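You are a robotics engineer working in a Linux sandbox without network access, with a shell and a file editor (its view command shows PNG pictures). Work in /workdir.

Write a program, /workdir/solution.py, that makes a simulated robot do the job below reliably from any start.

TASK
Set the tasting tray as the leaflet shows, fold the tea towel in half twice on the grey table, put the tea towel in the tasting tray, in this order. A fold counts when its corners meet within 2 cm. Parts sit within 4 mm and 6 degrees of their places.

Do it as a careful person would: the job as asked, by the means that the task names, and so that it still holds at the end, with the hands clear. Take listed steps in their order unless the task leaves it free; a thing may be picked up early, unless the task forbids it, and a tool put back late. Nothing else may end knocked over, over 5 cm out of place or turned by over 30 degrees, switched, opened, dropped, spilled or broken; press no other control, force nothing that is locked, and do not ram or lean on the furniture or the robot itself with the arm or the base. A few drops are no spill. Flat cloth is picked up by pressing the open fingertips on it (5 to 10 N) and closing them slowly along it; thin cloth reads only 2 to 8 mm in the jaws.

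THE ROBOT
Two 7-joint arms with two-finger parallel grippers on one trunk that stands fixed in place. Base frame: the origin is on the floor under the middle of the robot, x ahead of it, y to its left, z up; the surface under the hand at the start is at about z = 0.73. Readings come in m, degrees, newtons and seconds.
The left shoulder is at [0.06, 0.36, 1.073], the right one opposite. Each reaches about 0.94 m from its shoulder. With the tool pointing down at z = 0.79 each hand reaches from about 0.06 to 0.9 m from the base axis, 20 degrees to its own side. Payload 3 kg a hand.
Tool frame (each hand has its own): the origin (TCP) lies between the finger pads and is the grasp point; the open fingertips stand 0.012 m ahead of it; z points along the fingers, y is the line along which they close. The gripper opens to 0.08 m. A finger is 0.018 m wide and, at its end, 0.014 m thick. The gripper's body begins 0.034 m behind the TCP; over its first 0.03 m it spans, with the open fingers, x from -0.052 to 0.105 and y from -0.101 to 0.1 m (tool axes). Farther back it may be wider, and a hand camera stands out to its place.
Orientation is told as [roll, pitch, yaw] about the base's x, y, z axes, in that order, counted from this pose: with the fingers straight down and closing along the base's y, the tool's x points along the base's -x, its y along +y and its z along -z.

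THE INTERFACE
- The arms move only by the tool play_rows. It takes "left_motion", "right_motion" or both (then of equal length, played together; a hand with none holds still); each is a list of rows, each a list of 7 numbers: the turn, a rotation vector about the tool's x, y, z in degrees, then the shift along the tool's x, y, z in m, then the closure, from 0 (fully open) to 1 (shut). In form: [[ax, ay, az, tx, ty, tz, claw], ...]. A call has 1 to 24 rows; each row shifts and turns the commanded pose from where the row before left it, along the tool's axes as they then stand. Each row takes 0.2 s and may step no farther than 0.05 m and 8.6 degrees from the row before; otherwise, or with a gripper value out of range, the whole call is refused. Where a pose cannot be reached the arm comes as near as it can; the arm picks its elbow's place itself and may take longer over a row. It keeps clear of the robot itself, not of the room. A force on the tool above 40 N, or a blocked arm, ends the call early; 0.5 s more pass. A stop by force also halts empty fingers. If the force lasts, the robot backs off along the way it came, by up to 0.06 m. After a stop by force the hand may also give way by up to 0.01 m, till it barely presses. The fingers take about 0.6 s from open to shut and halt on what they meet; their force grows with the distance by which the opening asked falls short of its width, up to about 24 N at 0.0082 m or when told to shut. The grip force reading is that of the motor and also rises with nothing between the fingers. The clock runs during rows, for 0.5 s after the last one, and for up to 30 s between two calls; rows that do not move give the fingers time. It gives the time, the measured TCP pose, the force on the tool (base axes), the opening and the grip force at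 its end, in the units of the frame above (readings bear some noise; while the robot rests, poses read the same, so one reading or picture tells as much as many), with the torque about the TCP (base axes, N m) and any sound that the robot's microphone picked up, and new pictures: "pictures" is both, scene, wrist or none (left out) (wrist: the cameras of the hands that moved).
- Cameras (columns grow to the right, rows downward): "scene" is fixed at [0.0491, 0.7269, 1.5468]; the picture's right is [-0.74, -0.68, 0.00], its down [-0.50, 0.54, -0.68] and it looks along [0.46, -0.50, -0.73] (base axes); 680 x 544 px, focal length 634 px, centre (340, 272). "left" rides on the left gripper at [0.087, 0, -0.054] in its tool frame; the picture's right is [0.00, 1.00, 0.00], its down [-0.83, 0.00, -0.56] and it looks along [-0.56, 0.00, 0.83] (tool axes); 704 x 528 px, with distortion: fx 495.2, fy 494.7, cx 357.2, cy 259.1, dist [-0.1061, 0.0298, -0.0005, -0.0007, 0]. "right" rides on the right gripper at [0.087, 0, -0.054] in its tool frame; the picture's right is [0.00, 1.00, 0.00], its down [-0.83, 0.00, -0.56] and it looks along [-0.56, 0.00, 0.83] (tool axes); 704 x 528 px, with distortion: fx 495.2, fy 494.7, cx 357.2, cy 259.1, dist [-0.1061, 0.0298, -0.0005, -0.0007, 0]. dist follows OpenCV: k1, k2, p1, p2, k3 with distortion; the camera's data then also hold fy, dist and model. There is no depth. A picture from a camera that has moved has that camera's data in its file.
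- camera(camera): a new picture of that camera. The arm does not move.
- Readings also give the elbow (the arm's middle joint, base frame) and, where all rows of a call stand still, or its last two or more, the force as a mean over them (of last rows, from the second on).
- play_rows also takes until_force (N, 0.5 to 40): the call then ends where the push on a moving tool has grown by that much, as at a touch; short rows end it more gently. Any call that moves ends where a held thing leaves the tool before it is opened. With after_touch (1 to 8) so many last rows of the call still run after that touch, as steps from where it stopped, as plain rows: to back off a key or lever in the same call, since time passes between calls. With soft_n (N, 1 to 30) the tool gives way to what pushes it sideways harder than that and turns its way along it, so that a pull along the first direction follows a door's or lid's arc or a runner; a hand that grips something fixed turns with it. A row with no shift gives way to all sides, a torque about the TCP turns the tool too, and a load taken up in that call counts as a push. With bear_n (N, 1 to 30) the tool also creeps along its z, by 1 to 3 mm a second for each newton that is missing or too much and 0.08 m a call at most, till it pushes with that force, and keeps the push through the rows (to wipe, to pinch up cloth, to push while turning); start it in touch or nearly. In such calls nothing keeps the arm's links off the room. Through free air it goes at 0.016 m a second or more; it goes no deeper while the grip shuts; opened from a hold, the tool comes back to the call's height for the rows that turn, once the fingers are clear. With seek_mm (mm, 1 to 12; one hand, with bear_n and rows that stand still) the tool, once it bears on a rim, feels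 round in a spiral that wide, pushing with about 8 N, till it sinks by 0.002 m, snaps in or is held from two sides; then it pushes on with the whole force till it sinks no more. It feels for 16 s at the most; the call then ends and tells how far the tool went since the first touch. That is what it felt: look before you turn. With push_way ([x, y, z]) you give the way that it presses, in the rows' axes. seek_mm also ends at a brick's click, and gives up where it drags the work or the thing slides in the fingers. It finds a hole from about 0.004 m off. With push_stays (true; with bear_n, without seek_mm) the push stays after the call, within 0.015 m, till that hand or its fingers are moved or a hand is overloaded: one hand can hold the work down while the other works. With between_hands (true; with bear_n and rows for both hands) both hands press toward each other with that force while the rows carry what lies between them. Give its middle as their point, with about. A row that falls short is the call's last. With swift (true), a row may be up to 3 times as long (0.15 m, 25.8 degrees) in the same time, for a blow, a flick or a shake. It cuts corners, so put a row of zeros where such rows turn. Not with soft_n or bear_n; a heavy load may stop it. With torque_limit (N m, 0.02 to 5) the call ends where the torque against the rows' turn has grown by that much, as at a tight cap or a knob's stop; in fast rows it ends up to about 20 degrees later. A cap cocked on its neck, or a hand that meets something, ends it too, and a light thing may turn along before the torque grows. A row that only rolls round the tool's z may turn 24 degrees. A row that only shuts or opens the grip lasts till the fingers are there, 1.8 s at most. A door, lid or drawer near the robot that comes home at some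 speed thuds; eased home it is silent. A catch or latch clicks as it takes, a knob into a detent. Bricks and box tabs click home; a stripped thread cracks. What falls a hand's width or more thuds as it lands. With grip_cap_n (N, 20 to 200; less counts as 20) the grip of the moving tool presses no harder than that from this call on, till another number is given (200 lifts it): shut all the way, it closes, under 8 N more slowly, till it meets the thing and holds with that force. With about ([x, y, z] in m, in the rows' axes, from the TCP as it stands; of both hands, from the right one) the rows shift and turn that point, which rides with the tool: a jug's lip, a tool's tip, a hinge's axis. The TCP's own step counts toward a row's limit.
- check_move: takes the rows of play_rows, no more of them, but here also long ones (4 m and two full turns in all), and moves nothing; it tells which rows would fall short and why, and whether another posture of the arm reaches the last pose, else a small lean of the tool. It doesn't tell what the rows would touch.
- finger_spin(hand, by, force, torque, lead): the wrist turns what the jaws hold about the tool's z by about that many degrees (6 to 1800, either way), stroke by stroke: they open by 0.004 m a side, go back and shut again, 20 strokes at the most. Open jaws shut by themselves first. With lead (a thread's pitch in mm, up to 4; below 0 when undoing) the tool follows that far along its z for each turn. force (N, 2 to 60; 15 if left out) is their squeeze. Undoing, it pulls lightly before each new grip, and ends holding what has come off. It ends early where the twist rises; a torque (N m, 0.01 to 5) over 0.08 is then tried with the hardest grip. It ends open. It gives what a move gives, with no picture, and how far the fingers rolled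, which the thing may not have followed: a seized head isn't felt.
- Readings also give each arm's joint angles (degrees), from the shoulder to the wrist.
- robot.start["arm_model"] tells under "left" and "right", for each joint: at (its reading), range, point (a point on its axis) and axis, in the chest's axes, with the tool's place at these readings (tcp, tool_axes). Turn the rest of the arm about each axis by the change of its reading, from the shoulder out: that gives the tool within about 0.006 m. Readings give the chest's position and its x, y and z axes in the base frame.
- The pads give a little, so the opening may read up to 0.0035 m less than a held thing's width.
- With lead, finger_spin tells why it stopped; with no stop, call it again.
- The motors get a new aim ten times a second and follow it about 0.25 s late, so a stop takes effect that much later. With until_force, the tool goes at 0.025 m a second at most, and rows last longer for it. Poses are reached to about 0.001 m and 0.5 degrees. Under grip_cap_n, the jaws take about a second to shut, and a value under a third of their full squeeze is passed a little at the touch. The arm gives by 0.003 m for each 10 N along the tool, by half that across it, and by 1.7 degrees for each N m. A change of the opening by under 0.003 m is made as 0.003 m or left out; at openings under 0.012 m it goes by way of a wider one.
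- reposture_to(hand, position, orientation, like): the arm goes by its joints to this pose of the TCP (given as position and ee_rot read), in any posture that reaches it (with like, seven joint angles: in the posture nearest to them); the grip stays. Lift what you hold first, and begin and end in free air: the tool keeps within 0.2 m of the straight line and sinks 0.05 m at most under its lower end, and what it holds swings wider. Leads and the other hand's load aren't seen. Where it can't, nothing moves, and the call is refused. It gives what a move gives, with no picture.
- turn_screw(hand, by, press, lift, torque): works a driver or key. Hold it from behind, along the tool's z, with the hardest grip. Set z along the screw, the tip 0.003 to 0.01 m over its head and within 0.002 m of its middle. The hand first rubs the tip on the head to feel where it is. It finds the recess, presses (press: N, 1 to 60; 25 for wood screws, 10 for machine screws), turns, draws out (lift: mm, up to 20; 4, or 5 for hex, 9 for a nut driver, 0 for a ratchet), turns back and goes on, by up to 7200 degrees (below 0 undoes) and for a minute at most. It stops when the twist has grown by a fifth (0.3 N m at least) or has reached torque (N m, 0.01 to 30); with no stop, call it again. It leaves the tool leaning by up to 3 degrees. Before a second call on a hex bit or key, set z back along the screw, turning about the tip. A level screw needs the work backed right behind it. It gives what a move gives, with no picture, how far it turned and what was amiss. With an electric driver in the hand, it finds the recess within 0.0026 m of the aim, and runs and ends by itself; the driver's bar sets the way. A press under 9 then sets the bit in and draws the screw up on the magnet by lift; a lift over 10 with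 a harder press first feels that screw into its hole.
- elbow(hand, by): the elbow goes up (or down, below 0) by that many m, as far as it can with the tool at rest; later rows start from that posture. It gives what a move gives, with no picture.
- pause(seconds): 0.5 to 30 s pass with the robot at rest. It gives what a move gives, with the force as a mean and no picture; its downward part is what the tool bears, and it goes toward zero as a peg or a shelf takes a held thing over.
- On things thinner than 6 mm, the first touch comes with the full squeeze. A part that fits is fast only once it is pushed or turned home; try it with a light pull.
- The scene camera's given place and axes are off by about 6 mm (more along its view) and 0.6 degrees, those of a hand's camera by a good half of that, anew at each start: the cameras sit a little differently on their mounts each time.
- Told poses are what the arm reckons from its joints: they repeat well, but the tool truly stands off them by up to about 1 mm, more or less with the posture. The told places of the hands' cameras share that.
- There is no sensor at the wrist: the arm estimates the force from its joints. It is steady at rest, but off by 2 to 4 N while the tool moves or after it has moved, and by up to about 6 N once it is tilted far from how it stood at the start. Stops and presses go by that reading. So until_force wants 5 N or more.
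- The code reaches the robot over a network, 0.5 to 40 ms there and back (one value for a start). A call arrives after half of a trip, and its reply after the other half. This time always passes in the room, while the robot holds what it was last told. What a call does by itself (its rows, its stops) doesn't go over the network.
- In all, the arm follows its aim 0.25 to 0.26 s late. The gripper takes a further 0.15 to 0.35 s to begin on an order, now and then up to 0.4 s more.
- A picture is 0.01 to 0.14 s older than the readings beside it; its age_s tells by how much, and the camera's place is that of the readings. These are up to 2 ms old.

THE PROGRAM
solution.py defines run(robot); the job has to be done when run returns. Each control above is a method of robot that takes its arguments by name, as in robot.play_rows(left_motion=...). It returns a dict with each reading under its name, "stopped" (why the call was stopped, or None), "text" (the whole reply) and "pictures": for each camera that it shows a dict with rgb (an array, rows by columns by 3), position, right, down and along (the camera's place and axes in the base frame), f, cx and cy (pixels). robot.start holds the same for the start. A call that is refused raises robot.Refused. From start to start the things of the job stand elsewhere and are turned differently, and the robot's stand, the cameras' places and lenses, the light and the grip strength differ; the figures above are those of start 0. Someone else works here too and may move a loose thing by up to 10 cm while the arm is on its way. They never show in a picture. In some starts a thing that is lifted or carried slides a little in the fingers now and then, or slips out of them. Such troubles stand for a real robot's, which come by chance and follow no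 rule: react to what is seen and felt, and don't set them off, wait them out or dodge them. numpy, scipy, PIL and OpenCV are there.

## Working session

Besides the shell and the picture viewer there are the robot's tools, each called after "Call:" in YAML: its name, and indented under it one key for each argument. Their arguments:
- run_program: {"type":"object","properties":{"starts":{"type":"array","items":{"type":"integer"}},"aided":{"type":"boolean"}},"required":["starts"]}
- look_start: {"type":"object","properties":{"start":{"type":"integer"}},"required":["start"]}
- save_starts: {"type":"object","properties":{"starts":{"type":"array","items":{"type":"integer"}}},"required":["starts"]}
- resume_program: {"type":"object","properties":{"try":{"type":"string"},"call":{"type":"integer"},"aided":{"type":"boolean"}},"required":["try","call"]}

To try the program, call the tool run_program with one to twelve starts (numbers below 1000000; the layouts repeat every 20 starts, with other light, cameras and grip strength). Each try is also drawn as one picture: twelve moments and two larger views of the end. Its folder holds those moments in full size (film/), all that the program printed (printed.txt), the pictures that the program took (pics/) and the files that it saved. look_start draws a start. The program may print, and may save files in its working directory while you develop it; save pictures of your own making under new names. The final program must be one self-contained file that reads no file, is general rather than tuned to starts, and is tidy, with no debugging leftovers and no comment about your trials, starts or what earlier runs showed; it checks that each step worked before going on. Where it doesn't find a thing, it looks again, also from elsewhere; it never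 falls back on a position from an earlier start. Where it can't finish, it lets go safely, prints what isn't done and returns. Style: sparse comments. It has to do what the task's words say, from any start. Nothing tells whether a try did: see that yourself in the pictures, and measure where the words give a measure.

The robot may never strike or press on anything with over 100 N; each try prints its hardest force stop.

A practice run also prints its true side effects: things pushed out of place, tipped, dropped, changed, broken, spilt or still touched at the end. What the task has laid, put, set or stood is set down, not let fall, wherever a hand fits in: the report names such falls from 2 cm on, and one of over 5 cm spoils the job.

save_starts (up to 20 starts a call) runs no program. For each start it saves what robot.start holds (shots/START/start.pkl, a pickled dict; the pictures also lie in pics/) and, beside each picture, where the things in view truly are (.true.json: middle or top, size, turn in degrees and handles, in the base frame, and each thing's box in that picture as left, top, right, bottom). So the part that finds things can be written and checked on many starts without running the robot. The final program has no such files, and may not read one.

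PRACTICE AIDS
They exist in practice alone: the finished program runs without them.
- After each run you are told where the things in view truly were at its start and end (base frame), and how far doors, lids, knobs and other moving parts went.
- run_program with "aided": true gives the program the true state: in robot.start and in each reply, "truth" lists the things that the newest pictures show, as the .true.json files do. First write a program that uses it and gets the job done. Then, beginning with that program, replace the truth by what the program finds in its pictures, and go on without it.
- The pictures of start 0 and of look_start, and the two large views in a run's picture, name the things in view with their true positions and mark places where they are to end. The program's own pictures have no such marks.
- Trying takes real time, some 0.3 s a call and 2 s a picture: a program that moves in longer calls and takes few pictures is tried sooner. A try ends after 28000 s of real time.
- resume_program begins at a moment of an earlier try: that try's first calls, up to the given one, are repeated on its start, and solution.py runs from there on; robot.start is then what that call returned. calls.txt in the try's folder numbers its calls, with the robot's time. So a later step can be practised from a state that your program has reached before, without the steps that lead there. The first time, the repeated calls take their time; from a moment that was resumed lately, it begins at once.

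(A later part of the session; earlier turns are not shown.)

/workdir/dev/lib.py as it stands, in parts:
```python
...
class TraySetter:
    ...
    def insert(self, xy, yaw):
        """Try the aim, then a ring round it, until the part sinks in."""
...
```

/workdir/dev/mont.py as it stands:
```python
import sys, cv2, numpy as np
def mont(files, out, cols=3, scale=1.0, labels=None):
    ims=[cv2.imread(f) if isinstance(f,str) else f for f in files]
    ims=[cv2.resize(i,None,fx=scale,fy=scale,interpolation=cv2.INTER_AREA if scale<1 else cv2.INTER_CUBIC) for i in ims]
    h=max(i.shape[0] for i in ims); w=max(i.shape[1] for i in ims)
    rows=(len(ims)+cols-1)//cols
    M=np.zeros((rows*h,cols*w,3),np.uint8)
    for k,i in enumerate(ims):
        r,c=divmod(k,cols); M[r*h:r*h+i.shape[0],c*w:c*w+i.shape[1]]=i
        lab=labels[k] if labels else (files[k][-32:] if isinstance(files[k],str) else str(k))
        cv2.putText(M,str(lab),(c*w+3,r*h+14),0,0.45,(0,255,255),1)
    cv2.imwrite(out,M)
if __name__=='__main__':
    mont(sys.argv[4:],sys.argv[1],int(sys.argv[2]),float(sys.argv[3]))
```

Call:
run_program:
  starts: [0,1,2,3,4,5,9,11,12,13,16,18]
  aided: true

```text
start 0: the program ran to its end; ended at 261 s after 207 calls; force stops 0; side effects: none; picture: runs/009_start0/film.png
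truly, at the start (base frame, m): tasting cup middle [0.674, 0.085, 0.763], turned 1.0 degrees; infuser basket middle [0.557, -0.083, 0.757], turned -113.0 degrees; cup lid middle [0.757, -0.098, 0.743], turned 113.0 degrees; sand timer middle [0.636, -0.038, 0.772], turned -11.0 degrees; leaf caddy middle [0.549, 0.002, 0.753], turned -152.0 degrees; caddy lid middle [0.564, 0.078, 0.742], turned -95.0 degrees; tea towel middle [0.613, 0.258, 0.751], its own corners [[0.491, 0.207, 0.733], [0.583, 0.197, 0.731], [0.695, 0.37, 0.733], [0.676, 0.229, 0.745]], 19% lying open; grey table top [0.73, 0.065, 0.73], turned -90.0 degrees; tasting tray top [0.693, -0.265, 0.736], turned -90.0 degrees; tasting tray middle [0.645, -0.265, 0.744], turned -90.0 degrees; tasting tray leaflet middle [0.913, 0.095, 0.863], turned -90.0 degrees
truly, at the end (base frame, m): tasting cup middle [0.508, -0.198, 0.769], turned -10.0 degrees; infuser basket middle [0.508, -0.196, 0.787], turned -153.0 degrees; cup lid middle [0.508, -0.197, 0.821], turned 113.0 degrees; sand timer middle [0.509, -0.272, 0.778], turned -72.0 degrees; leaf caddy middle [0.509, -0.336, 0.759], turned 128.0 degrees; caddy lid middle [0.509, -0.336, 0.787], turned 16.0 degrees; tea towel middle [0.613, 0.258, 0.751], its own corners [[0.491, 0.207, 0.733], [0.583, 0.197, 0.731], [0.695, 0.37, 0.733], [0.676, 0.229, 0.745]], 19% lying open; grey table top [0.73, 0.065, 0.73], turned -90.0 degrees; tasting tray top [0.693, -0.265, 0.736], turned -90.0 degrees; tasting tray middle [0.645, -0.265, 0.744], turned -90.0 degrees

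start 1: the program ran to its end; ended at 314 s after 184 calls; force stops 0; side effects: none; picture: runs/009_start1/film.png
truly, at the start (base frame, m): tasting cup middle [0.392, -0.214, 0.763], turned -91.0 degrees; infuser basket middle [0.524, -0.198, 0.757], turned 56.0 degrees; cup lid middle [0.631, -0.24, 0.743], turned -111.0 degrees; sand timer middle [0.67, -0.133, 0.772], turned 125.0 degrees; leaf caddy middle [0.41, -0.024, 0.753], turned 70.0 degrees; caddy lid middle [0.506, -0.108, 0.742], turned -112.0 degrees; tea towel middle [0.532, 0.078, 0.75], its own corners [[0.41, 0.096, 0.734], [0.502, 0.036, 0.731], [0.659, 0.137, 0.732], [0.636, 0.188, 0.731]], 25% lying open; grey table top [0.63, -0.085, 0.73], turned -90.0 degrees; tasting tray top [0.593, -0.415, 0.736], turned -90.0 degrees; tasting tray middle [0.545, -0.415, 0.744], turned -90.0 degrees; tasting tray leaflet middle [0.824, -0.085, 0.863], turned -90.0 degrees
truly, at the end (base frame, m): tasting cup middle [0.408, -0.349, 0.769], turned -91.0 degrees; infuser basket middle [0.452, -0.26, 0.756], turned 148.0 degrees; cup lid middle [0.631, -0.24, 0.743], turned -111.0 degrees; sand timer middle [0.67, -0.133, 0.772], turned 125.0 degrees; leaf caddy middle [0.41, -0.024, 0.753], turned 70.0 degrees; caddy lid middle [0.506, -0.108, 0.742], turned -112.0 degrees; tea towel middle [0.532, 0.078, 0.75], its own corners [[0.41, 0.096, 0.734], [0.502, 0.036, 0.731], [0.659, 0.137, 0.732], [0.636, 0.188, 0.731]], 25% lying open; grey table top [0.63, -0.085, 0.73], turned -90.0 degrees; tasting tray top [0.593, -0.415, 0.736], turned -90.0 degrees; tasting tray middle [0.545, -0.415, 0.744], turned -90.0 degrees

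start 2: the program ran to its end; ended at 376 s after 335 calls; force stops 0; side effects: none; picture: runs/009_start2/film.png
truly, at the start (base frame, m): tasting cup middle [0.591, -0.124, 0.763], turned 106.0 degrees; infuser basket middle [0.585, -0.244, 0.757], turned -173.0 degrees; cup lid middle [0.668, -0.221, 0.743], turned -82.0 degrees; sand timer middle [0.457, -0.152, 0.772], turned -125.0 degrees; leaf caddy middle [0.452, -0.245, 0.753], turned 80.0 degrees; caddy lid middle [0.496, -0.057, 0.742], turned 42.0 degrees; tea towel middle [0.597, 0.173, 0.752], its own corners [[0.471, 0.181, 0.732], [0.557, 0.123, 0.731], [0.762, 0.204, 0.731], [0.654, 0.121, 0.766]], 19% lying open; grey table top [0.68, -0.085, 0.73], turned -90.0 degrees; tasting tray top [0.643, -0.415, 0.736], turned -90.0 degrees; tasting tray middle [0.595, -0.415, 0.744], turned -90.0 degrees; tasting tray leaflet middle [0.867, -0.07, 0.863], turned -86.0 degrees
truly, at the end (base frame, m): tasting cup middle [0.459, -0.348, 0.769], turned 106.0 degrees; infuser basket middle [0.458, -0.347, 0.787], turned -173.0 degrees; cup lid middle [0.458, -0.347, 0.821], turned -82.0 degrees; sand timer middle [0.458, -0.424, 0.778], turned 175.0 degrees; leaf caddy middle [0.459, -0.487, 0.759], turned -28.0 degrees; caddy lid middle [0.459, -0.488, 0.792], turned -141.0 degrees; tea towel middle [0.597, 0.173, 0.752], its own corners [[0.471, 0.181, 0.732], [0.557, 0.123, 0.731], [0.762, 0.204, 0.731], [0.654, 0.121, 0.766]], 19% lying open; grey table top [0.68, -0.085, 0.73], turned -90.0 degrees; tasting tray top [0.643, -0.415, 0.736], turned -90.0 degrees; tasting tray middle [0.595, -0.415, 0.744], turned -90.0 degrees

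start 3: the program ran to its end; ended at 261 s after 218 calls; force stops 0; side effects: tasting timer on the floor; picture: runs/009_start3/film.png
truly, at the start (base frame, m): tasting cup middle [0.478, -0.13, 0.763], turned -100.0 degrees; infuser basket middle [0.587, -0.091, 0.757], turned 41.0 degrees; cup lid middle [0.709, 0.056, 0.743], turned 77.0 degrees; sand timer middle [0.71, -0.126, 0.772], turned -134.0 degrees; leaf caddy middle [0.485, -0.044, 0.753], turned -141.0 degrees; caddy lid middle [0.51, 0.06, 0.742], turned -75.0 degrees; tea towel middle [0.586, 0.281, 0.752], its own corners [[0.465, 0.27, 0.732], [0.576, 0.24, 0.731], [0.716, 0.368, 0.732], [0.685, 0.277, 0.766]], 19% lying open; grey table top [0.68, 0.015, 0.73], turned -90.0 degrees; tasting tray top [0.643, -0.315, 0.736], turned -90.0 degrees; tasting tray middle [0.595, -0.315, 0.744], turned -90.0 degrees; tasting tray leaflet middle [0.868, 0.018, 0.863], turned -90.0 degrees
truly, at the end (base frame, m): tasting cup middle [0.458, -0.248, 0.769], turned -120.0 degrees; infuser basket middle [0.456, -0.248, 0.787], turned 41.0 degrees; cup lid middle [0.456, -0.248, 0.821], turned 77.0 degrees; sand timer middle [0.284, -1.327, 0.016], turned 101.0 degrees; leaf caddy middle [0.457, -0.387, 0.759], turned 158.0 degrees; caddy lid middle [0.457, -0.387, 0.787], turned 37.0 degrees; tea towel middle [0.586, 0.281, 0.752], its own corners [[0.465, 0.27, 0.732], [0.576, 0.24, 0.731], [0.716, 0.368, 0.732], [0.685, 0.277, 0.766]], 19% lying open; grey table top [0.68, 0.015, 0.73], turned -90.0 degrees; tasting tray top [0.643, -0.315, 0.736], turned -90.0 degrees; tasting tray middle [0.595, -0.315, 0.744], turned -90.0 degrees

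start 4: the program ran to its end; ended at 279 s after 238 calls; force stops 1, the hardest at 47 N; side effects: none; picture: runs/009_start4/film.png
truly, at the start (base frame, m): tasting cup middle [0.666, -0.098, 0.763], turned 64.0 degrees; infuser basket middle [0.427, 0.02, 0.757], turned 97.0 degrees; cup lid middle [0.582, 0.075, 0.743], turned -134.0 degrees; sand timer middle [0.49, -0.112, 0.772], turned -178.0 degrees; leaf caddy middle [0.394, -0.096, 0.753], turned 142.0 degrees; caddy lid middle [0.576, -0.079, 0.742], turned 173.0 degrees; tea towel middle [0.524, 0.223, 0.752], its own corners [[0.394, 0.225, 0.731], [0.494, 0.184, 0.731], [0.655, 0.294, 0.733], [0.565, 0.233, 0.769]], 20% lying open; grey table top [0.63, 0.015, 0.73], turned -90.0 degrees; tasting tray top [0.593, -0.315, 0.736], turned -90.0 degrees; tasting tray middle [0.545, -0.315, 0.744], turned -90.0 degrees; tasting tray leaflet middle [0.828, 0.027, 0.863], turned -89.0 degrees
truly, at the end (base frame, m): tasting cup middle [0.408, -0.25, 0.769], turned 65.0 degrees; infuser basket middle [0.409, -0.25, 0.787], turned 97.0 degrees; cup lid middle [0.409, -0.251, 0.821], turned -131.0 degrees; sand timer middle [0.409, -0.323, 0.778], turned 121.0 degrees; leaf caddy middle [0.409, -0.387, 0.759], turned 11.0 degrees; caddy lid middle [0.409, -0.387, 0.787], turned -118.0 degrees; tea towel middle [0.524, 0.223, 0.752], its own corners [[0.394, 0.225, 0.731], [0.494, 0.184, 0.731], [0.655, 0.294, 0.733], [0.565, 0.233, 0.769]], 20% lying open; grey table top [0.63, 0.015, 0.73], turned -90.0 degrees; tasting tray top [0.593, -0.315, 0.736], turned -90.0 degrees; tasting tray middle [0.545, -0.315, 0.744], turned -90.0 degrees

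start 5: the program ran to its end; ended at 302 s after 254 calls; force stops 1, the hardest at 40 N; side effects: none; picture: runs/009_start5/film.png
truly, at the start (base frame, m): tasting cup middle [0.544, -0.117, 0.763], turned 162.0 degrees; infuser basket middle [0.645, 0.027, 0.757], turned 85.0 degrees; cup lid middle [0.736, -0.146, 0.743], turned 114.0 degrees; sand timer middle [0.498, 0.098, 0.772], turned -171.0 degrees; leaf caddy middle [0.758, -0.036, 0.753], turned 37.0 degrees; caddy lid middle [0.561, 0.041, 0.742], turned -172.0 degrees; tea towel middle [0.628, 0.234, 0.75], its own corners [[0.499, 0.234, 0.733], [0.585, 0.181, 0.731], [0.769, 0.285, 0.756], [0.747, 0.312, 0.731]], 22% lying open; grey table top [0.73, 0.015, 0.73], turned -90.0 degrees; tasting tray top [0.693, -0.315, 0.736], turned -90.0 degrees; tasting tray middle [0.645, -0.315, 0.744], turned -90.0 degrees
truly, at the end (base frame, m): tasting cup middle [0.509, -0.248, 0.769], turned 162.0 degrees; infuser basket middle [0.509, -0.249, 0.787], turned 85.0 degrees; cup lid middle [0.509, -0.248, 0.821], turned 84.0 degrees; sand timer middle [0.509, -0.323, 0.778], turned 129.0 degrees; leaf caddy middle [0.509, -0.387, 0.759], turned 4.0 degrees; caddy lid middle [0.508, -0.388, 0.791], turned -100.0 degrees; tea towel middle [0.628, 0.234, 0.75], its own corners [[0.499, 0.234, 0.733], [0.585, 0.181, 0.731], [0.769, 0.285, 0.756], [0.747, 0.312, 0.731]], 22% lying open; grey table top [0.73, 0.015, 0.73], turned -90.0 degrees; tasting tray top [0.693, -0.315, 0.736], turned -90.0 degrees; tasting tray middle [0.645, -0.315, 0.744], turned -90.0 degrees

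start 9: the program ran to its end; ended at 232 s after 196 calls; force stops 0; side effects: none; picture: runs/009_start9/film.png
truly, at the start (base frame, m): tasting cup middle [0.57, -0.104, 0.763], turned 75.0 degrees; infuser basket middle [0.368, -0.138, 0.757], turned -12.0 degrees; cup lid middle [0.446, 0.068, 0.743], turned 147.0 degrees; sand timer middle [0.343, -0.036, 0.772], turned -84.0 degrees; leaf caddy middle [0.499, -0.022, 0.753], turned -93.0 degrees; caddy lid middle [0.552, 0.068, 0.742], turned -178.0 degrees; tea towel middle [0.487, 0.257, 0.752], its own corners [[0.349, 0.224, 0.731], [0.447, 0.19, 0.731], [0.59, 0.345, 0.731], [0.565, 0.367, 0.731]], 20% lying open; grey table top [0.58, 0.015, 0.73], turned -90.0 degrees; tasting tray top [0.543, -0.315, 0.736], turned -90.0 degrees; tasting tray middle [0.495, -0.315, 0.744], turned -90.0 degrees; tasting tray leaflet middle [0.774, 0.026, 0.863], turned -91.0 degrees
truly, at the end (base frame, m): tasting cup middle [0.359, -0.249, 0.769], turned 76.0 degrees; infuser basket middle [0.36, -0.248, 0.787], turned 37.0 degrees; cup lid middle [0.36, -0.248, 0.821], turned 164.0 degrees; sand timer middle [0.358, -0.323, 0.778], turned -133.0 degrees; leaf caddy middle [0.359, -0.387, 0.759], turned -145.0 degrees; caddy lid middle [0.358, -0.387, 0.787], turned 152.0 degrees; tea towel middle [0.487, 0.257, 0.752], its own corners [[0.349, 0.224, 0.731], [0.447, 0.19, 0.731], [0.59, 0.345, 0.731], [0.565, 0.367, 0.731]], 20% lying open; grey table top [0.58, 0.015, 0.73], turned -90.0 degrees; tasting tray top [0.543, -0.315, 0.736], turned -90.0 degrees; tasting tray middle [0.495, -0.315, 0.744], turned -90.0 degrees

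start 11: the program ran to its end; ended at 217 s after 187 calls; force stops 0; side effects: none; picture: runs/009_start11/film.png
truly, at the start (base frame, m): tasting cup middle [0.281, -0.102, 0.763], turned -152.0 degrees; infuser basket middle [0.488, -0.138, 0.757], turned 121.0 degrees; cup lid middle [0.531, 0.077, 0.743], turned -125.0 degrees; sand timer middle [0.563, -0.105, 0.772], turned -10.0 degrees; leaf caddy middle [0.389, -0.101, 0.753], turned -117.0 degrees; caddy lid middle [0.45, -0.015, 0.742], turned 41.0 degrees; tea towel middle [0.442, 0.195, 0.749], its own corners [[0.313, 0.163, 0.731], [0.407, 0.144, 0.731], [0.556, 0.292, 0.731], [0.484, 0.206, 0.755]], 19% lying open; grey table top [0.53, 0.015, 0.73], turned -90.0 degrees; tasting tray top [0.493, -0.315, 0.736], turned -90.0 degrees; tasting tray middle [0.445, -0.315, 0.744], turned -90.0 degrees; tasting tray leaflet middle [0.72, 0.02, 0.863], turned -91.0 degrees
truly, at the end (base frame, m): tasting cup middle [0.308, -0.25, 0.769], turned -152.0 degrees; infuser basket middle [0.309, -0.249, 0.787], turned 141.0 degrees; cup lid middle [0.309, -0.25, 0.821], turned -126.0 degrees; sand timer middle [0.309, -0.324, 0.778], turned -50.0 degrees; leaf caddy middle [0.308, -0.387, 0.759], turned -158.0 degrees; caddy lid middle [0.308, -0.387, 0.787], turned 9.0 degrees; tea towel middle [0.442, 0.195, 0.749], its own corners [[0.313, 0.163, 0.731], [0.407, 0.144, 0.731], [0.556, 0.292, 0.731], [0.484, 0.206, 0.755]], 19% lying open; grey table top [0.53, 0.015, 0.73], turned -90.0 degrees; tasting tray top [0.493, -0.315, 0.736], turned -90.0 degrees; tasting tray middle [0.445, -0.315, 0.744], turned -90.0 degrees

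start 12: the program ran to its end; ended at 245 s after 205 calls; force stops 0; side effects: none; picture: runs/009_start12/film.png
truly, at the start (base frame, m): tasting cup middle [0.56, -0.063, 0.763], turned 4.0 degrees; infuser basket middle [0.726, -0.108, 0.757], turned 77.0 degrees; cup lid middle [0.746, 0.052, 0.743], turned -139.0 degrees; sand timer middle [0.615, -0.176, 0.772], turned -178.0 degrees; leaf caddy middle [0.598, 0.076, 0.753], turned -98.0 degrees; caddy lid middle [0.661, -0.005, 0.742], turned -135.0 degrees; tea towel middle [0.651, 0.269, 0.752], its own corners [[0.529, 0.294, 0.732], [0.607, 0.228, 0.731], [0.789, 0.316, 0.731], [0.696, 0.26, 0.745]], 19% lying open; grey table top [0.73, 0.015, 0.73], turned -90.0 degrees; tasting tray top [0.693, -0.315, 0.736], turned -90.0 degrees; tasting tray middle [0.645, -0.315, 0.744], turned -90.0 degrees; tasting tray leaflet middle [0.914, 0.023, 0.863], turned -90.0 degrees
truly, at the end (base frame, m): tasting cup middle [0.509, -0.249, 0.769], turned 51.0 degrees; infuser basket middle [0.507, -0.25, 0.787], turned 77.0 degrees; cup lid middle [0.506, -0.25, 0.821], turned -148.0 degrees; sand timer middle [0.508, -0.323, 0.778], turned 141.0 degrees; leaf caddy middle [0.508, -0.386, 0.759], turned -159.0 degrees; caddy lid middle [0.508, -0.386, 0.787], turned -57.0 degrees; tea towel middle [0.651, 0.269, 0.752], its own corners [[0.529, 0.294, 0.732], [0.607, 0.228, 0.731], [0.789, 0.316, 0.731], [0.696, 0.26, 0.745]], 19% lying open; grey table top [0.73, 0.015, 0.73], turned -90.0 degrees; tasting tray top [0.693, -0.315, 0.736], turned -90.0 degrees; tasting tray middle [0.645, -0.315, 0.744], turned -90.0 degrees

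start 13: the program ran to its end; ended at 252 s after 212 calls; force stops 0; side effects: none; picture: runs/009_start13/film.png
truly, at the start (base frame, m): tasting cup middle [0.458, -0.245, 0.763], turned -105.0 degrees; infuser basket middle [0.634, -0.314, 0.757], turned -176.0 degrees; cup lid middle [0.48, -0.127, 0.743], turned 46.0 degrees; sand timer middle [0.566, -0.193, 0.772], turned -79.0 degrees; leaf caddy middle [0.663, -0.226, 0.753], turned -167.0 degrees; caddy lid middle [0.694, -0.091, 0.742], turned 133.0 degrees; tea towel middle [0.547, 0.088, 0.75], its own corners [[0.422, 0.097, 0.731], [0.505, 0.045, 0.731], [0.7, 0.125, 0.731], [0.571, 0.022, 0.735]], 19% lying open; grey table top [0.68, -0.135, 0.73], turned -90.0 degrees; tasting tray top [0.643, -0.465, 0.736], turned -90.0 degrees; tasting tray middle [0.595, -0.465, 0.744], turned -90.0 degrees
truly, at the end (base frame, m): tasting cup middle [0.458, -0.398, 0.769], turned -105.0 degrees; infuser basket middle [0.458, -0.396, 0.787], turned -176.0 degrees; cup lid middle [0.458, -0.396, 0.821], turned 48.0 degrees; sand timer middle [0.441, -0.496, 0.762], turned 146.0 degrees; leaf caddy middle [0.457, -0.536, 0.759], turned 132.0 degrees; caddy lid middle [0.457, -0.537, 0.787], turned -130.0 degrees; tea towel middle [0.547, 0.088, 0.75], its own corners [[0.422, 0.097, 0.731], [0.505, 0.045, 0.731], [0.7, 0.125, 0.731], [0.571, 0.022, 0.735]], 19% lying open; grey table top [0.68, -0.135, 0.73], turned -90.0 degrees; tasting tray top [0.643, -0.464, 0.736], turned -90.0 degrees; tasting tray middle [0.595, -0.464, 0.744], turned -90.0 degrees

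start 16: the program ran to its end; ended at 549 s after 568 calls; force stops 1, the hardest at 47 N; side effects: none; picture: runs/009_start16/film.png
truly, at the start (base frame, m): tasting cup middle [0.611, -0.022, 0.763], turned -112.0 degrees; infuser basket middle [0.639, -0.155, 0.757], turned 88.0 degrees; cup lid middle [0.737, -0.21, 0.743], turned 174.0 degrees; sand timer middle [0.731, -0.034, 0.772], turned 45.0 degrees; leaf caddy middle [0.529, -0.06, 0.753], turned -123.0 degrees; caddy lid middle [0.523, -0.197, 0.742], turned 136.0 degrees; tea towel middle [0.662, 0.213, 0.751], its own corners [[0.523, 0.188, 0.748], [0.612, 0.166, 0.731], [0.805, 0.265, 0.731], [0.673, 0.159, 0.755]], 22% lying open; grey table top [0.78, -0.035, 0.73], turned -90.0 degrees; tasting tray top [0.743, -0.365, 0.736], turned -90.0 degrees; tasting tray middle [0.695, -0.365, 0.744], turned -90.0 degrees
truly, at the end (base frame, m): tasting cup middle [0.559, -0.298, 0.769], turned -112.0 degrees; infuser basket middle [0.559, -0.297, 0.787], turned 88.0 degrees; cup lid middle [0.559, -0.298, 0.821], turned -126.0 degrees; sand timer middle [0.559, -0.372, 0.778], turned -15.0 degrees; leaf caddy middle [0.559, -0.436, 0.759], turned 171.0 degrees; caddy lid middle [0.559, -0.437, 0.792], turned -27.0 degrees; tea towel middle [0.662, 0.213, 0.751], its own corners [[0.523, 0.188, 0.748], [0.612, 0.166, 0.731], [0.805, 0.265, 0.731], [0.673, 0.159, 0.755]], 22% lying open; tasting tray top [0.744, -0.364, 0.736], turned -90.0 degrees; tasting tray middle [0.696, -0.364, 0.744], turned -90.0 degrees

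start 18: the program ran to its end; ended at 355 s after 297 calls; force stops 1, the hardest at 40 N; side effects: none; picture: runs/009_start18/film.png
truly, at the start (base frame, m): tasting cup middle [0.33, -0.134, 0.763], turned 66.0 degrees; infuser basket middle [0.576, -0.069, 0.757], turned 103.0 degrees; cup lid middle [0.521, 0.082, 0.743], turned -78.0 degrees; sand timer middle [0.626, -0.161, 0.772], turned 100.0 degrees; leaf caddy middle [0.465, -0.164, 0.753], turned -32.0 degrees; caddy lid middle [0.487, -0.064, 0.742], turned -159.0 degrees; tea towel middle [0.509, 0.208, 0.748], its own corners [[0.379, 0.25, 0.731], [0.438, 0.178, 0.731], [0.663, 0.185, 0.731], [0.559, 0.224, 0.744]], 22% lying open; grey table top [0.63, 0.015, 0.73], turned -90.0 degrees; tasting tray top [0.593, -0.315, 0.736], turned -90.0 degrees; tasting tray middle [0.545, -0.315, 0.744], turned -90.0 degrees; tasting tray leaflet middle [0.81, 0.043, 0.863], turned -91.0 degrees
truly, at the end (base frame, m): tasting cup middle [0.407, -0.251, 0.769], turned 65.0 degrees; infuser basket middle [0.407, -0.251, 0.787], turned 113.0 degrees; cup lid middle [0.406, -0.251, 0.821], turned -78.0 degrees; sand timer middle [0.407, -0.325, 0.778], turned 40.0 degrees; leaf caddy middle [0.406, -0.389, 0.759], turned 155.0 degrees; caddy lid middle [0.487, -0.064, 0.742], turned -159.0 degrees; tea towel middle [0.509, 0.208, 0.748], its own corners [[0.379, 0.25, 0.731], [0.438, 0.178, 0.731], [0.663, 0.185, 0.731], [0.559, 0.224, 0.744]], 22% lying open; grey table top [0.63, 0.015, 0.73], turned -90.0 degrees; tasting tray top [0.591, -0.317, 0.736], turned -90.0 degrees; tasting tray middle [0.543, -0.317, 0.744], turned -90.0 degrees
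```

```bash
cd /workdir && for s in 0 1 2 3 4 5 9 11 12 13 16 18; do echo == $s; grep -E "TROUBLE|GAVE|DONE" runs/009_start$s/log.txt | sed -E "s/'name': //; s/'size': \[[^]]*\], //" | cut -c1-250 | head -8; done; grep -h "probe" runs/009_*/log.txt | awk '{print $5,$6}' | sort | uniq -c | sort -rn | head -5
```

```text
== 0
  60   51 #27 TROUBLE the cup is not where it was {'tasting cup', 'centre': [0.674, 0.085, 0.763], 'yaw': 1.0, 'tilt': 0, 'foot_top_z': [0.73, 0.796]}
 288  261 #207 DONE (0.4179999999999999, -1.86019653227127e-15) (0.825, -0.006981430430498314)
== 1
 105   85 #60 TROUBLE the right hand did not arrive (stopped in row 5 (right hand): the held thing left the tool; the commanded pose is now the measured one) {'infuser basket', 'centre': [0.455, -0.261, 0.756], 'yaw': 148.0, 'tilt': 78, 'foot_top_z':
 149  120 #79 TROUBLE the basket was not found {'infuser basket', 'centre': [0.452, -0.26, 0.756], 'yaw': 148.0, 'tilt': 78, 'foot_top_z': [0.715, 0.797]}
 186  152 #96 TROUBLE the basket was not found {'infuser basket', 'centre': [0.452, -0.26, 0.756], 'yaw': 148.0, 'tilt': 78, 'foot_top_z': [0.715, 0.797]}
 225  184 #113 TROUBLE the basket was not found {'infuser basket', 'centre': [0.452, -0.26, 0.756], 'yaw': 148.0, 'tilt': 78, 'foot_top_z': [0.715, 0.797]}
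 269  216 #130 TROUBLE the basket was not found {'infuser basket', 'centre': [0.452, -0.26, 0.756], 'yaw': 148.0, 'tilt': 78, 'foot_top_z': [0.715, 0.797]}
 309  248 #147 TROUBLE the basket was not found {'infuser basket', 'centre': [0.452, -0.26, 0.756], 'yaw': 148.0, 'tilt': 78, 'foot_top_z': [0.715, 0.797]}
 342  279 #164 TROUBLE the basket was not found {'infuser basket', 'centre': [0.452, -0.26, 0.756], 'yaw': 148.0, 'tilt': 78, 'foot_top_z': [0.715, 0.797]}
 376  310 #181 TROUBLE the basket was not found {'infuser basket', 'centre': [0.452, -0.26, 0.756], 'yaw': 148.0, 'tilt': 78, 'foot_top_z': [0.715, 0.797]}
== 2
 307  258 #237 TROUBLE the caddy lid does not go in {'caddy lid', 'centre': [0.46, -0.492, 0.794], 'yaw': 111.0, 'tilt': 2, 'foot_top_z': [0.781, 0.807]}
 347  306 #275 TROUBLE the caddy lid is not where it was {'caddy lid', 'centre': [0.459, -0.488, 0.792], 'yaw': -141.0, 'tilt': 27, 'foot_top_z': [0.769, 0.814]}
 360  319 #286 TROUBLE the caddy lid is not where it was {'caddy lid', 'centre': [0.459, -0.488, 0.792], 'yaw': -141.0, 'tilt': 27, 'foot_top_z': [0.769, 0.814]}
 372  332 #297 TROUBLE the caddy lid is not where it was {'caddy lid', 'centre': [0.459, -0.488, 0.792], 'yaw': -141.0, 'tilt': 27, 'foot_top_z': [0.769, 0.814]}
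 383  345 #308 TROUBLE the caddy lid is not where it was {'caddy lid', 'centre': [0.459, -0.488, 0.792], 'yaw': -141.0, 'tilt': 27, 'foot_top_z': [0.769, 0.814]}
 393  358 #319 TROUBLE the caddy lid is not where it was {'caddy lid', 'centre': [0.459, -0.488, 0.792], 'yaw': -141.0, 'tilt': 27, 'foot_top_z': [0.769, 0.814]}
 403  370 #330 TROUBLE the caddy lid is not where it was {'caddy lid', 'centre': [0.459, -0.488, 0.792], 'yaw': -141.0, 'tilt': 27, 'foot_top_z': [0.769, 0.814]}
 408  376 #335 GAVE UP the caddy lid could not be set
== 3
 105   81 #53 TROUBLE the basket has moved {'infuser basket', 'centre': [0.651, -0.16, 0.757], 'yaw': 41.0, 'tilt': 0, 'foot_top_z': [0.73, 0.785]}
 309  261 #218 DONE (0.3660000000000001, -1.86019653227127e-15) (0.7750000000000001, -1.86019653227127e-15)
== 4
 218  178 #145 TROUBLE the caddy has moved {'leaf caddy', 'centre': [0.356, -0.17, 0.753], 'yaw': 143.0, 'tilt': 0, 'foot_top_z': [0.73, 0.776]}
 330  279 #238 DONE (0.31499999999999995, -1.86019653227127e-15) (0.7350000000000001, -0.006981430430498314)
== 5
  69   51 #29 TROUBLE the cup has moved {'tasting cup', 'centre': [0.606, -0.114, 0.763], 'yaw': 163.0, 'tilt': 0, 'foot_top_z': [0.73, 0.796]}
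 224  192 #153 TROUBLE the right hand did not arrive (stopped in row 23 (right hand): the force on the tool passed its limit at 40 N (the readings are from after the stop); the commanded pose is now the measured one) {'leaf caddy', 'centre': [0.53, -
 339  302 #254 DONE (0.4159999999999999, -1.86019653227127e-15) (0.8320000000000001, -1.86019653227127e-15)
== 9
 270  232 #196 DONE (0.264, 0.006981430430494594) (0.6759999999999999, 0.013963541449179741)
== 11
 257  217 #187 DONE (0.21599999999999997, 0.006981430430494594) (0.6260000000000001, 0.013963541449179741)
== 12
  72   50 #29 TROUBLE the cup has moved {'tasting cup', 'centre': [0.594, 0.01, 0.763], 'yaw': 4.0, 'tilt': 0, 'foot_top_z': [0.73, 0.796]}
 304  245 #205 DONE (0.4159999999999999, -0.006981430430498314) (0.821, -0.006981430430498314)
== 13
 300  252 #212 DONE (0.3660000000000001, -1.86019653227127e-15) (0.78, -1.86019653227127e-15)
== 16
 350  293 #285 TROUBLE the caddy lid does not go in {'caddy lid', 'centre': [0.56, -0.441, 0.794], 'yaw': -54.0, 'tilt': 13, 'foot_top_z': [0.776, 0.812]}
 473  405 #416 TROUBLE the caddy lid does not go in {'caddy lid', 'centre': [0.56, -0.44, 0.792], 'yaw': 80.0, 'tilt': 17, 'foot_top_z': [0.774, 0.811]}
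 589  511 #535 TROUBLE the caddy lid does not go in {'caddy lid', 'centre': [0.562, -0.44, 0.794], 'yaw': -143.0, 'tilt': 11, 'foot_top_z': [0.777, 0.811]}
 621  549 #568 GAVE UP the caddy lid could not be set
== 18
 224  185 #150 TROUBLE the caddy is not where it was {'leaf caddy', 'centre': [0.41, -0.39, 0.765], 'yaw': 176.0, 'tilt': 33, 'foot_top_z': [0.731, 0.799]}
 257  212 #171 TROUBLE the caddy is not where it was {'leaf caddy', 'centre': [0.41, -0.39, 0.765], 'yaw': 176.0, 'tilt': 33, 'foot_top_z': [0.731, 0.799]}
 290  240 #192 TROUBLE the caddy is not where it was {'leaf caddy', 'centre': [0.41, -0.39, 0.765], 'yaw': 176.0, 'tilt': 33, 'foot_top_z': [0.731, 0.799]}
 319  265 #213 TROUBLE the caddy is not where it was {'leaf caddy', 'centre': [0.41, -0.39, 0.765], 'yaw': 176.0, 'tilt': 33, 'foot_top_z': [0.731, 0.799]}
 347  290 #234 TROUBLE the caddy is not where it was {'leaf caddy', 'centre': [0.41, -0.39, 0.765], 'yaw': 176.0, 'tilt': 33, 'foot_top_z': [0.731, 0.799]}
 371  316 #255 TROUBLE the caddy is not where it was {'leaf caddy', 'centre': [0.41, -0.39, 0.765], 'yaw': 176.0, 'tilt': 33, 'foot_top_z': [0.731, 0.799]}
 412  355 #297 GAVE UP the caddy could not be set
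     80 [0. 0.]
     17 [1.6 0.
     11 [0.8 1.4]
      8 [-0.8 1.4]
      6 [-1.6 0.
```

```bash
cd /workdir && sed -i 's/ right joints allow[^]]*\]//; s/ left joints allow[^]]*\]//' runs/009_*/trace.txt; grep -n -A28 "plan caddy 0" runs/009_start13/log.txt | cut -c1-170; grep -h "passed its limit" runs/009_*/trace.txt | cut -c1-250; for s in 4 5 16 18; do grep -n "passed its limit" runs/009_start$s/trace.txt | cut -c1-20; done
```

```text
45: 201  164 #130  plan caddy 0.53 10 0 -60
46- 210  174 #140   grip 0.0385 0.93 [-6.8  0.2 42.7] [  1.6   0.1   2.2 -19. ]
47- 216  179 #143    hold [-2.2  1.2 -2.5 15.8] 0.98 0.93
48- 217  179 #143   sight [0.2 0.3]
49- 218  180 #145    hold [ 0.6 -0.4 -0.   1. ] 0.96 0.93
50- 221  184 #149   probe [0. 0.] 4.4 [-3.8 -0.4 -0.6]
51- 222  185 #150   home 0.4 [-1.9 -1.4  0.7]
52- 228  192 #156   inspect caddy [-0.6  0.   0.4]
53- 231  194 #158   parts {'caddy lid': (0.95, [0.694, -0.092])}
54- 231  194 #158  plan caddy lid 0.23 0 0 70
55- 241  202 #166   grip 0.0129 0.95 [-0.6  0.2 23.4] [ -0.8   0.1  -0.4 -73. ]
56- 248  209 #169    hold [-7.8 -0.5 -5.5 69.2] 0.99 0.95
57- 248  209 #169   sight [-0.5 -0.2]
58- 251  210 #171    hold [  0.3  -0.4  -0.8 -14.4] 1.0 0.95
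59- 254  213 #174   probe [0. 0.] 3.5 [-2.1  0.7  1.4]
60- 256  214 #175   home 2.3 [-2.  -1.4  7.6]
61- 263  221 #181   inspect caddy lid [-1.2 -1.9  5.2]
62- 263  221 #181  plan caddy lid 0.37 0 40 70
63- 271  228 #189   grip 0.0129 0.95 [ 6.3  0.3 23.7] [0.  0.  0.  0.7]
64- 275  232 #192    hold [ -0.7  -0.5  -0.2 -14.2] 0.97 0.95
65- 275  232 #192   sight [-0.6  1.1]
66- 277  233 #194    hold [ -0.3   0.1  -0.3 -11.5] 0.96 0.95
67- 280  236 #196   probe [0. 0.] 0.7 [-2.2 -2.5 11.2]
68- 282  236 #198    hold [  -5.8   -0.    -3.6 -153.4] 0.99 0.95
69- 286  240 #202   probe [1.6 0. ] 4.1 [1.5 1.  1.2]
70- 287  241 #203   home 0.5 [0.5 0.3 1. ]
71- 293  247 #209   inspect caddy lid [-0.8 -1.4  2.3]
72- 298  249 #211 tray 0.55 Tray(row=array([ 0.45794998, -0.46203582]), yaw=0.5)
73- 300  252 #212 DONE (0.3660000000000001, -1.86019653227127e-15) (0.78, -1.86019653227127e-15)
#508 492.5 play_rows R[4 [-3.3  1.3  9.2] c1.00] p[ 0.5636 -0.4307  0.8023] r[ 0.5 26.5 70.6] f[-4.2  1.1  7.7] w0.0130 g33 {} stopped in row 4 (right hand): the force on the tool passed its limit at 47 N (the readings are from after the stop); the c
#282 342.4 play_rows R[4 [-0.7 -0.3  9.3] c1.00] p[ 0.4059 -0.3864  0.7868] r[  0.6  -3.4 -50. ] f[-1.9  1.9  3.5] w0.0376 g30 {} stopped in row 4 (right hand): the force on the tool passed its limit at 40 N (the readings are from after the stop); th
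#97 128.1 play_rows R[4 [-3.4 -0.9  7.3] c1.00] p[ 0.4169 -0.2518  0.833 ] r[ 0.  13.9  0. ] f[-0.7  0.1  4.2] w0.0151 g34 {} stopped in row 4 (right hand): the force on the tool passed its limit at 47 N (the readings are from after the stop); the co
#153 191.7 play_rows R[23 [ 303.6 -203.2 -129.7] c1.00] p[ 0.5301 -0.36    0.8322] r[  0.3 -18.5  50. ] f[ 0.3 -0.5  3. ] w0.0384 g34 {} stopped in row 23 (right hand): the force on the tool passed its limit at 40 N (the readings are from after the s
97:#97 128.1 play_ro
153:#153 191.7 play_
508:#508 492.5 play_
282:#282 342.4 play_
```

```bash
cd /workdir && cat > dev/pics.py <<'EOF'
import sys,os,cv2
sys.path.insert(0,'/workdir/dev')
from mont import mont
run,a,b=sys.argv[1],int(sys.argv[2]),int(sys.argv[3])
cols=int(sys.argv[4]) if len(sys.argv)>4 else 4
sc=float(sys.argv[5]) if len(sys.argv)>5 else 0.5
d=f'/workdir/runs/{run}/pics'
fs=[f for f in sorted(os.listdir(d),key=lambda f:int(f.split('_')[0])) if f.endswith('.png') and a<=int(f.split('_')[0])<=b]
mont([cv2.imread(f'{d}/{f}') for f in fs],'/workdir/view/a.png',cols,sc,[f[:-4] for f in fs])
print(len(fs))
EOF
python3 dev/pics.py 009_start13 120 182 5 0.45; sed -n 140,176p runs/009_start13/trace.txt | grep -v camera | cut -c1-200
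```

```text
16
#141 174.8 play_rows R[2 [  2.2   0.  -11.8] c1.00] p[ 0.662  -0.2262  0.785 ] r[ 0.2 10.4  0. ] f[ 0.  -0.6 -1.1] w0.0385 g30 {} 
#142 179.2 play_rows R[19 [  11.4 -371.2  -25.8] c1.00] p[ 0.4745 -0.5666  0.8118] r[  0.1  10.4 -59.9] f[-0.9  0.3  0.6] w0.0385 g30 {} 
#144 180.2 play_rows R[2 [34.9  1.3 12.5] c1.00] p[ 0.4573 -0.5344  0.8061] r[  0.4   9.6 -59.9] f[ 0.1 -0.2  0.4] w0.0385 g30 {} 
#146 181.3 play_rows R[2 [-2.3 -0.4 11.2] c1.00] p[ 0.4574 -0.5344  0.7939] r[  0.4   9.7 -59.9] f[-0.4 -0.8  0.5] w0.0385 g30 {} 
#147 182.0 play_rows R[1 [-0.2 -0.4 -0.8] c1.00] p[ 0.4564 -0.5353  0.7948] r[ -0.1   9.7 -60. ] f[-0.9  0.3 -0.1] w0.0385 g30 {} 
#148 182.7 play_rows R[1 [-0.1  0.9  0.1] c1.00] p[ 0.4579 -0.5344  0.7947] r[  0.4   9.7 -59.9] f[-1.3 -0.3 -0.4] w0.0385 g30 {} 
#149 183.8 play_rows R[3 [-1.3 -0.9  6.9] c1.00] p[ 0.4577 -0.5354  0.7873] r[ -0.1   9.7 -60.1] f[-3.8 -0.4 -0.6] w0.0385 g30 {} 
#150 184.9 play_rows R[3 [-0.9  0.   5.5] c1.00] p[ 0.4573 -0.5354  0.7821] r[  0.4   9.7 -60. ] f[-1.9 -1.4  0.7] w0.0385 g30 {'until_force': 9} 
#151 186.1 play_rows R[1 [0. 0. 0.] c0.37] p[ 0.4573 -0.5353  0.7825] r[  0.4   9.7 -60. ] f[-1.4 -1.   0.7] w0.0503 g0 {} 
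#152 187.2 play_rows R[3 [  8.4   0.3 -49.3] c0.37] p[ 0.4572 -0.5354  0.8324] r[  0.4   9.6 -60. ] f[-0.9 -0.8 -1.5] w0.0503 g0 {} 
#153 189.8 play_rows R[10 [ 21.6 -10.  -51.8] c0.00] p[ 0.4383 -0.5359  0.8857] r[-0.1  0.1 -0.1] f[ 0.4  1.8 -2.2] w0.0799 g0 {} 
#155 191.6 play_rows R[6 [-61.4   0.1  -8.3] c0.00] p[ 0.4999 -0.5365  0.8779] r[-0.1 35.   0. ] f[-1.3 -0.9  1. ] w0.0799 g0 {} 
#157 194.3 play_rows R[10 [  63.7  341.8 -269.8] c0.00] p[ 0.5917 -0.1956  1.1411] r[ 0.2 29.9  0.3] f[-1.9 -2.   0.9] w0.0799 g0 {} 
#159 197.6 play_rows R[10 [-185.2  103.   267.8] c0.56] p[ 0.6945 -0.0905  0.8289] r[ 0.1  0.2 -0.1] f[ 0.4  1.2 -0.2] w0.0348 g0 {} 
#161 198.8 play_rows R[3 [ 0.5  0.6 52.9] c0.56] p[ 0.6943 -0.0898  0.7763] r[ 0.2  0.1 -0.1] f[-1.7 -0.5  2.3] w0.0348 g0 {} 
#163 200.4 play_rows R[5 [ 0.4 -0.1 22.8] c0.56] p[ 0.694  -0.09    0.7532] r[ 0.1  0.1 -0.2] f[-1.   0.2  2.5] w0.0348 g0 {'until_force': 12} 
#164 201.1 play_rows R[1 [ 0.1  0.1 -0.3] c0.56] p[ 0.6941 -0.0898  0.7532] r[-0.3 -0.2  0.3] f[-1.8 -1.   3.4] w0.0348 g0 {} 
#165 202.2 play_rows R[1 [0. 0. 0.] c1.00] p[ 0.694  -0.09    0.7534] r[-0.3 -0.2  0.3] f[-2.  -0.2  2.7] w0.0129 g30 {} 
#167 203.3 play_rows R[2 [ -0.   -0.1 -12. ] c1.00] p[ 0.6936 -0.0898  0.765 ] r[-0.3 -0.2  0.3] f[-1.4  0.8 -1.4] w0.0129 g30 {} 
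#168 208.9 play_rows R[24 [ 389.2 -212.1  -58.7] c1.00] p[ 0.4717 -0.5067  0.8343] r[-0.4 -1.1 70.1] f[-2.4 -1.4 32. ] w0.0133 g30 {} 
#170 209.9 play_rows R[2 [41.9  4.   8.6] c1.00] p[ 0.45   -0.5419  0.8125] r[-0.2 -3.5 69.7] f[-1.6 -0.5  1.2] w0.0129 g30 {} 
#172 210.8 play_rows R[1 [ 1.1 -4.8 -0.9] c1.00] p[ 0.4545 -0.5448  0.814 ] r[-0.1 -4.2 70.2] f[-3.3  0.8 -1.1] w0.0129 g30 {} 
#173 211.5 play_rows R[1 [0.  0.4 0.7] c1.00] p[ 0.4543 -0.545   0.8129] r[-0.5 -3.8 70.3] f[-2.1  3.2  1.3] w0.0129 g30 {} 
#174 212.6 play_rows R[3 [0.2 0.3 6.6] c1.00] p[ 0.4545 -0.5448  0.8068] r[-0.1 -4.1 69.7] f[-2.1  0.7  1.4] w0.0129 g30 {} 
#175 213.5 play_rows R[2 [0.2 0.  2.5] c1.00] p[ 0.4546 -0.5449  0.8066] r[-0.5 -4.2 70.2] f[-2.  -1.4  7.6] w0.0129 g30 {'until_force': 9} 
#176 215.1 play_rows R[1 [0. 0. 0.] c0.69] p[ 0.4544 -0.545   0.8067] r[-0.5 -4.1 70.2] f[-2.  -1.5  0.5] w0.0252 g0 {} 
```

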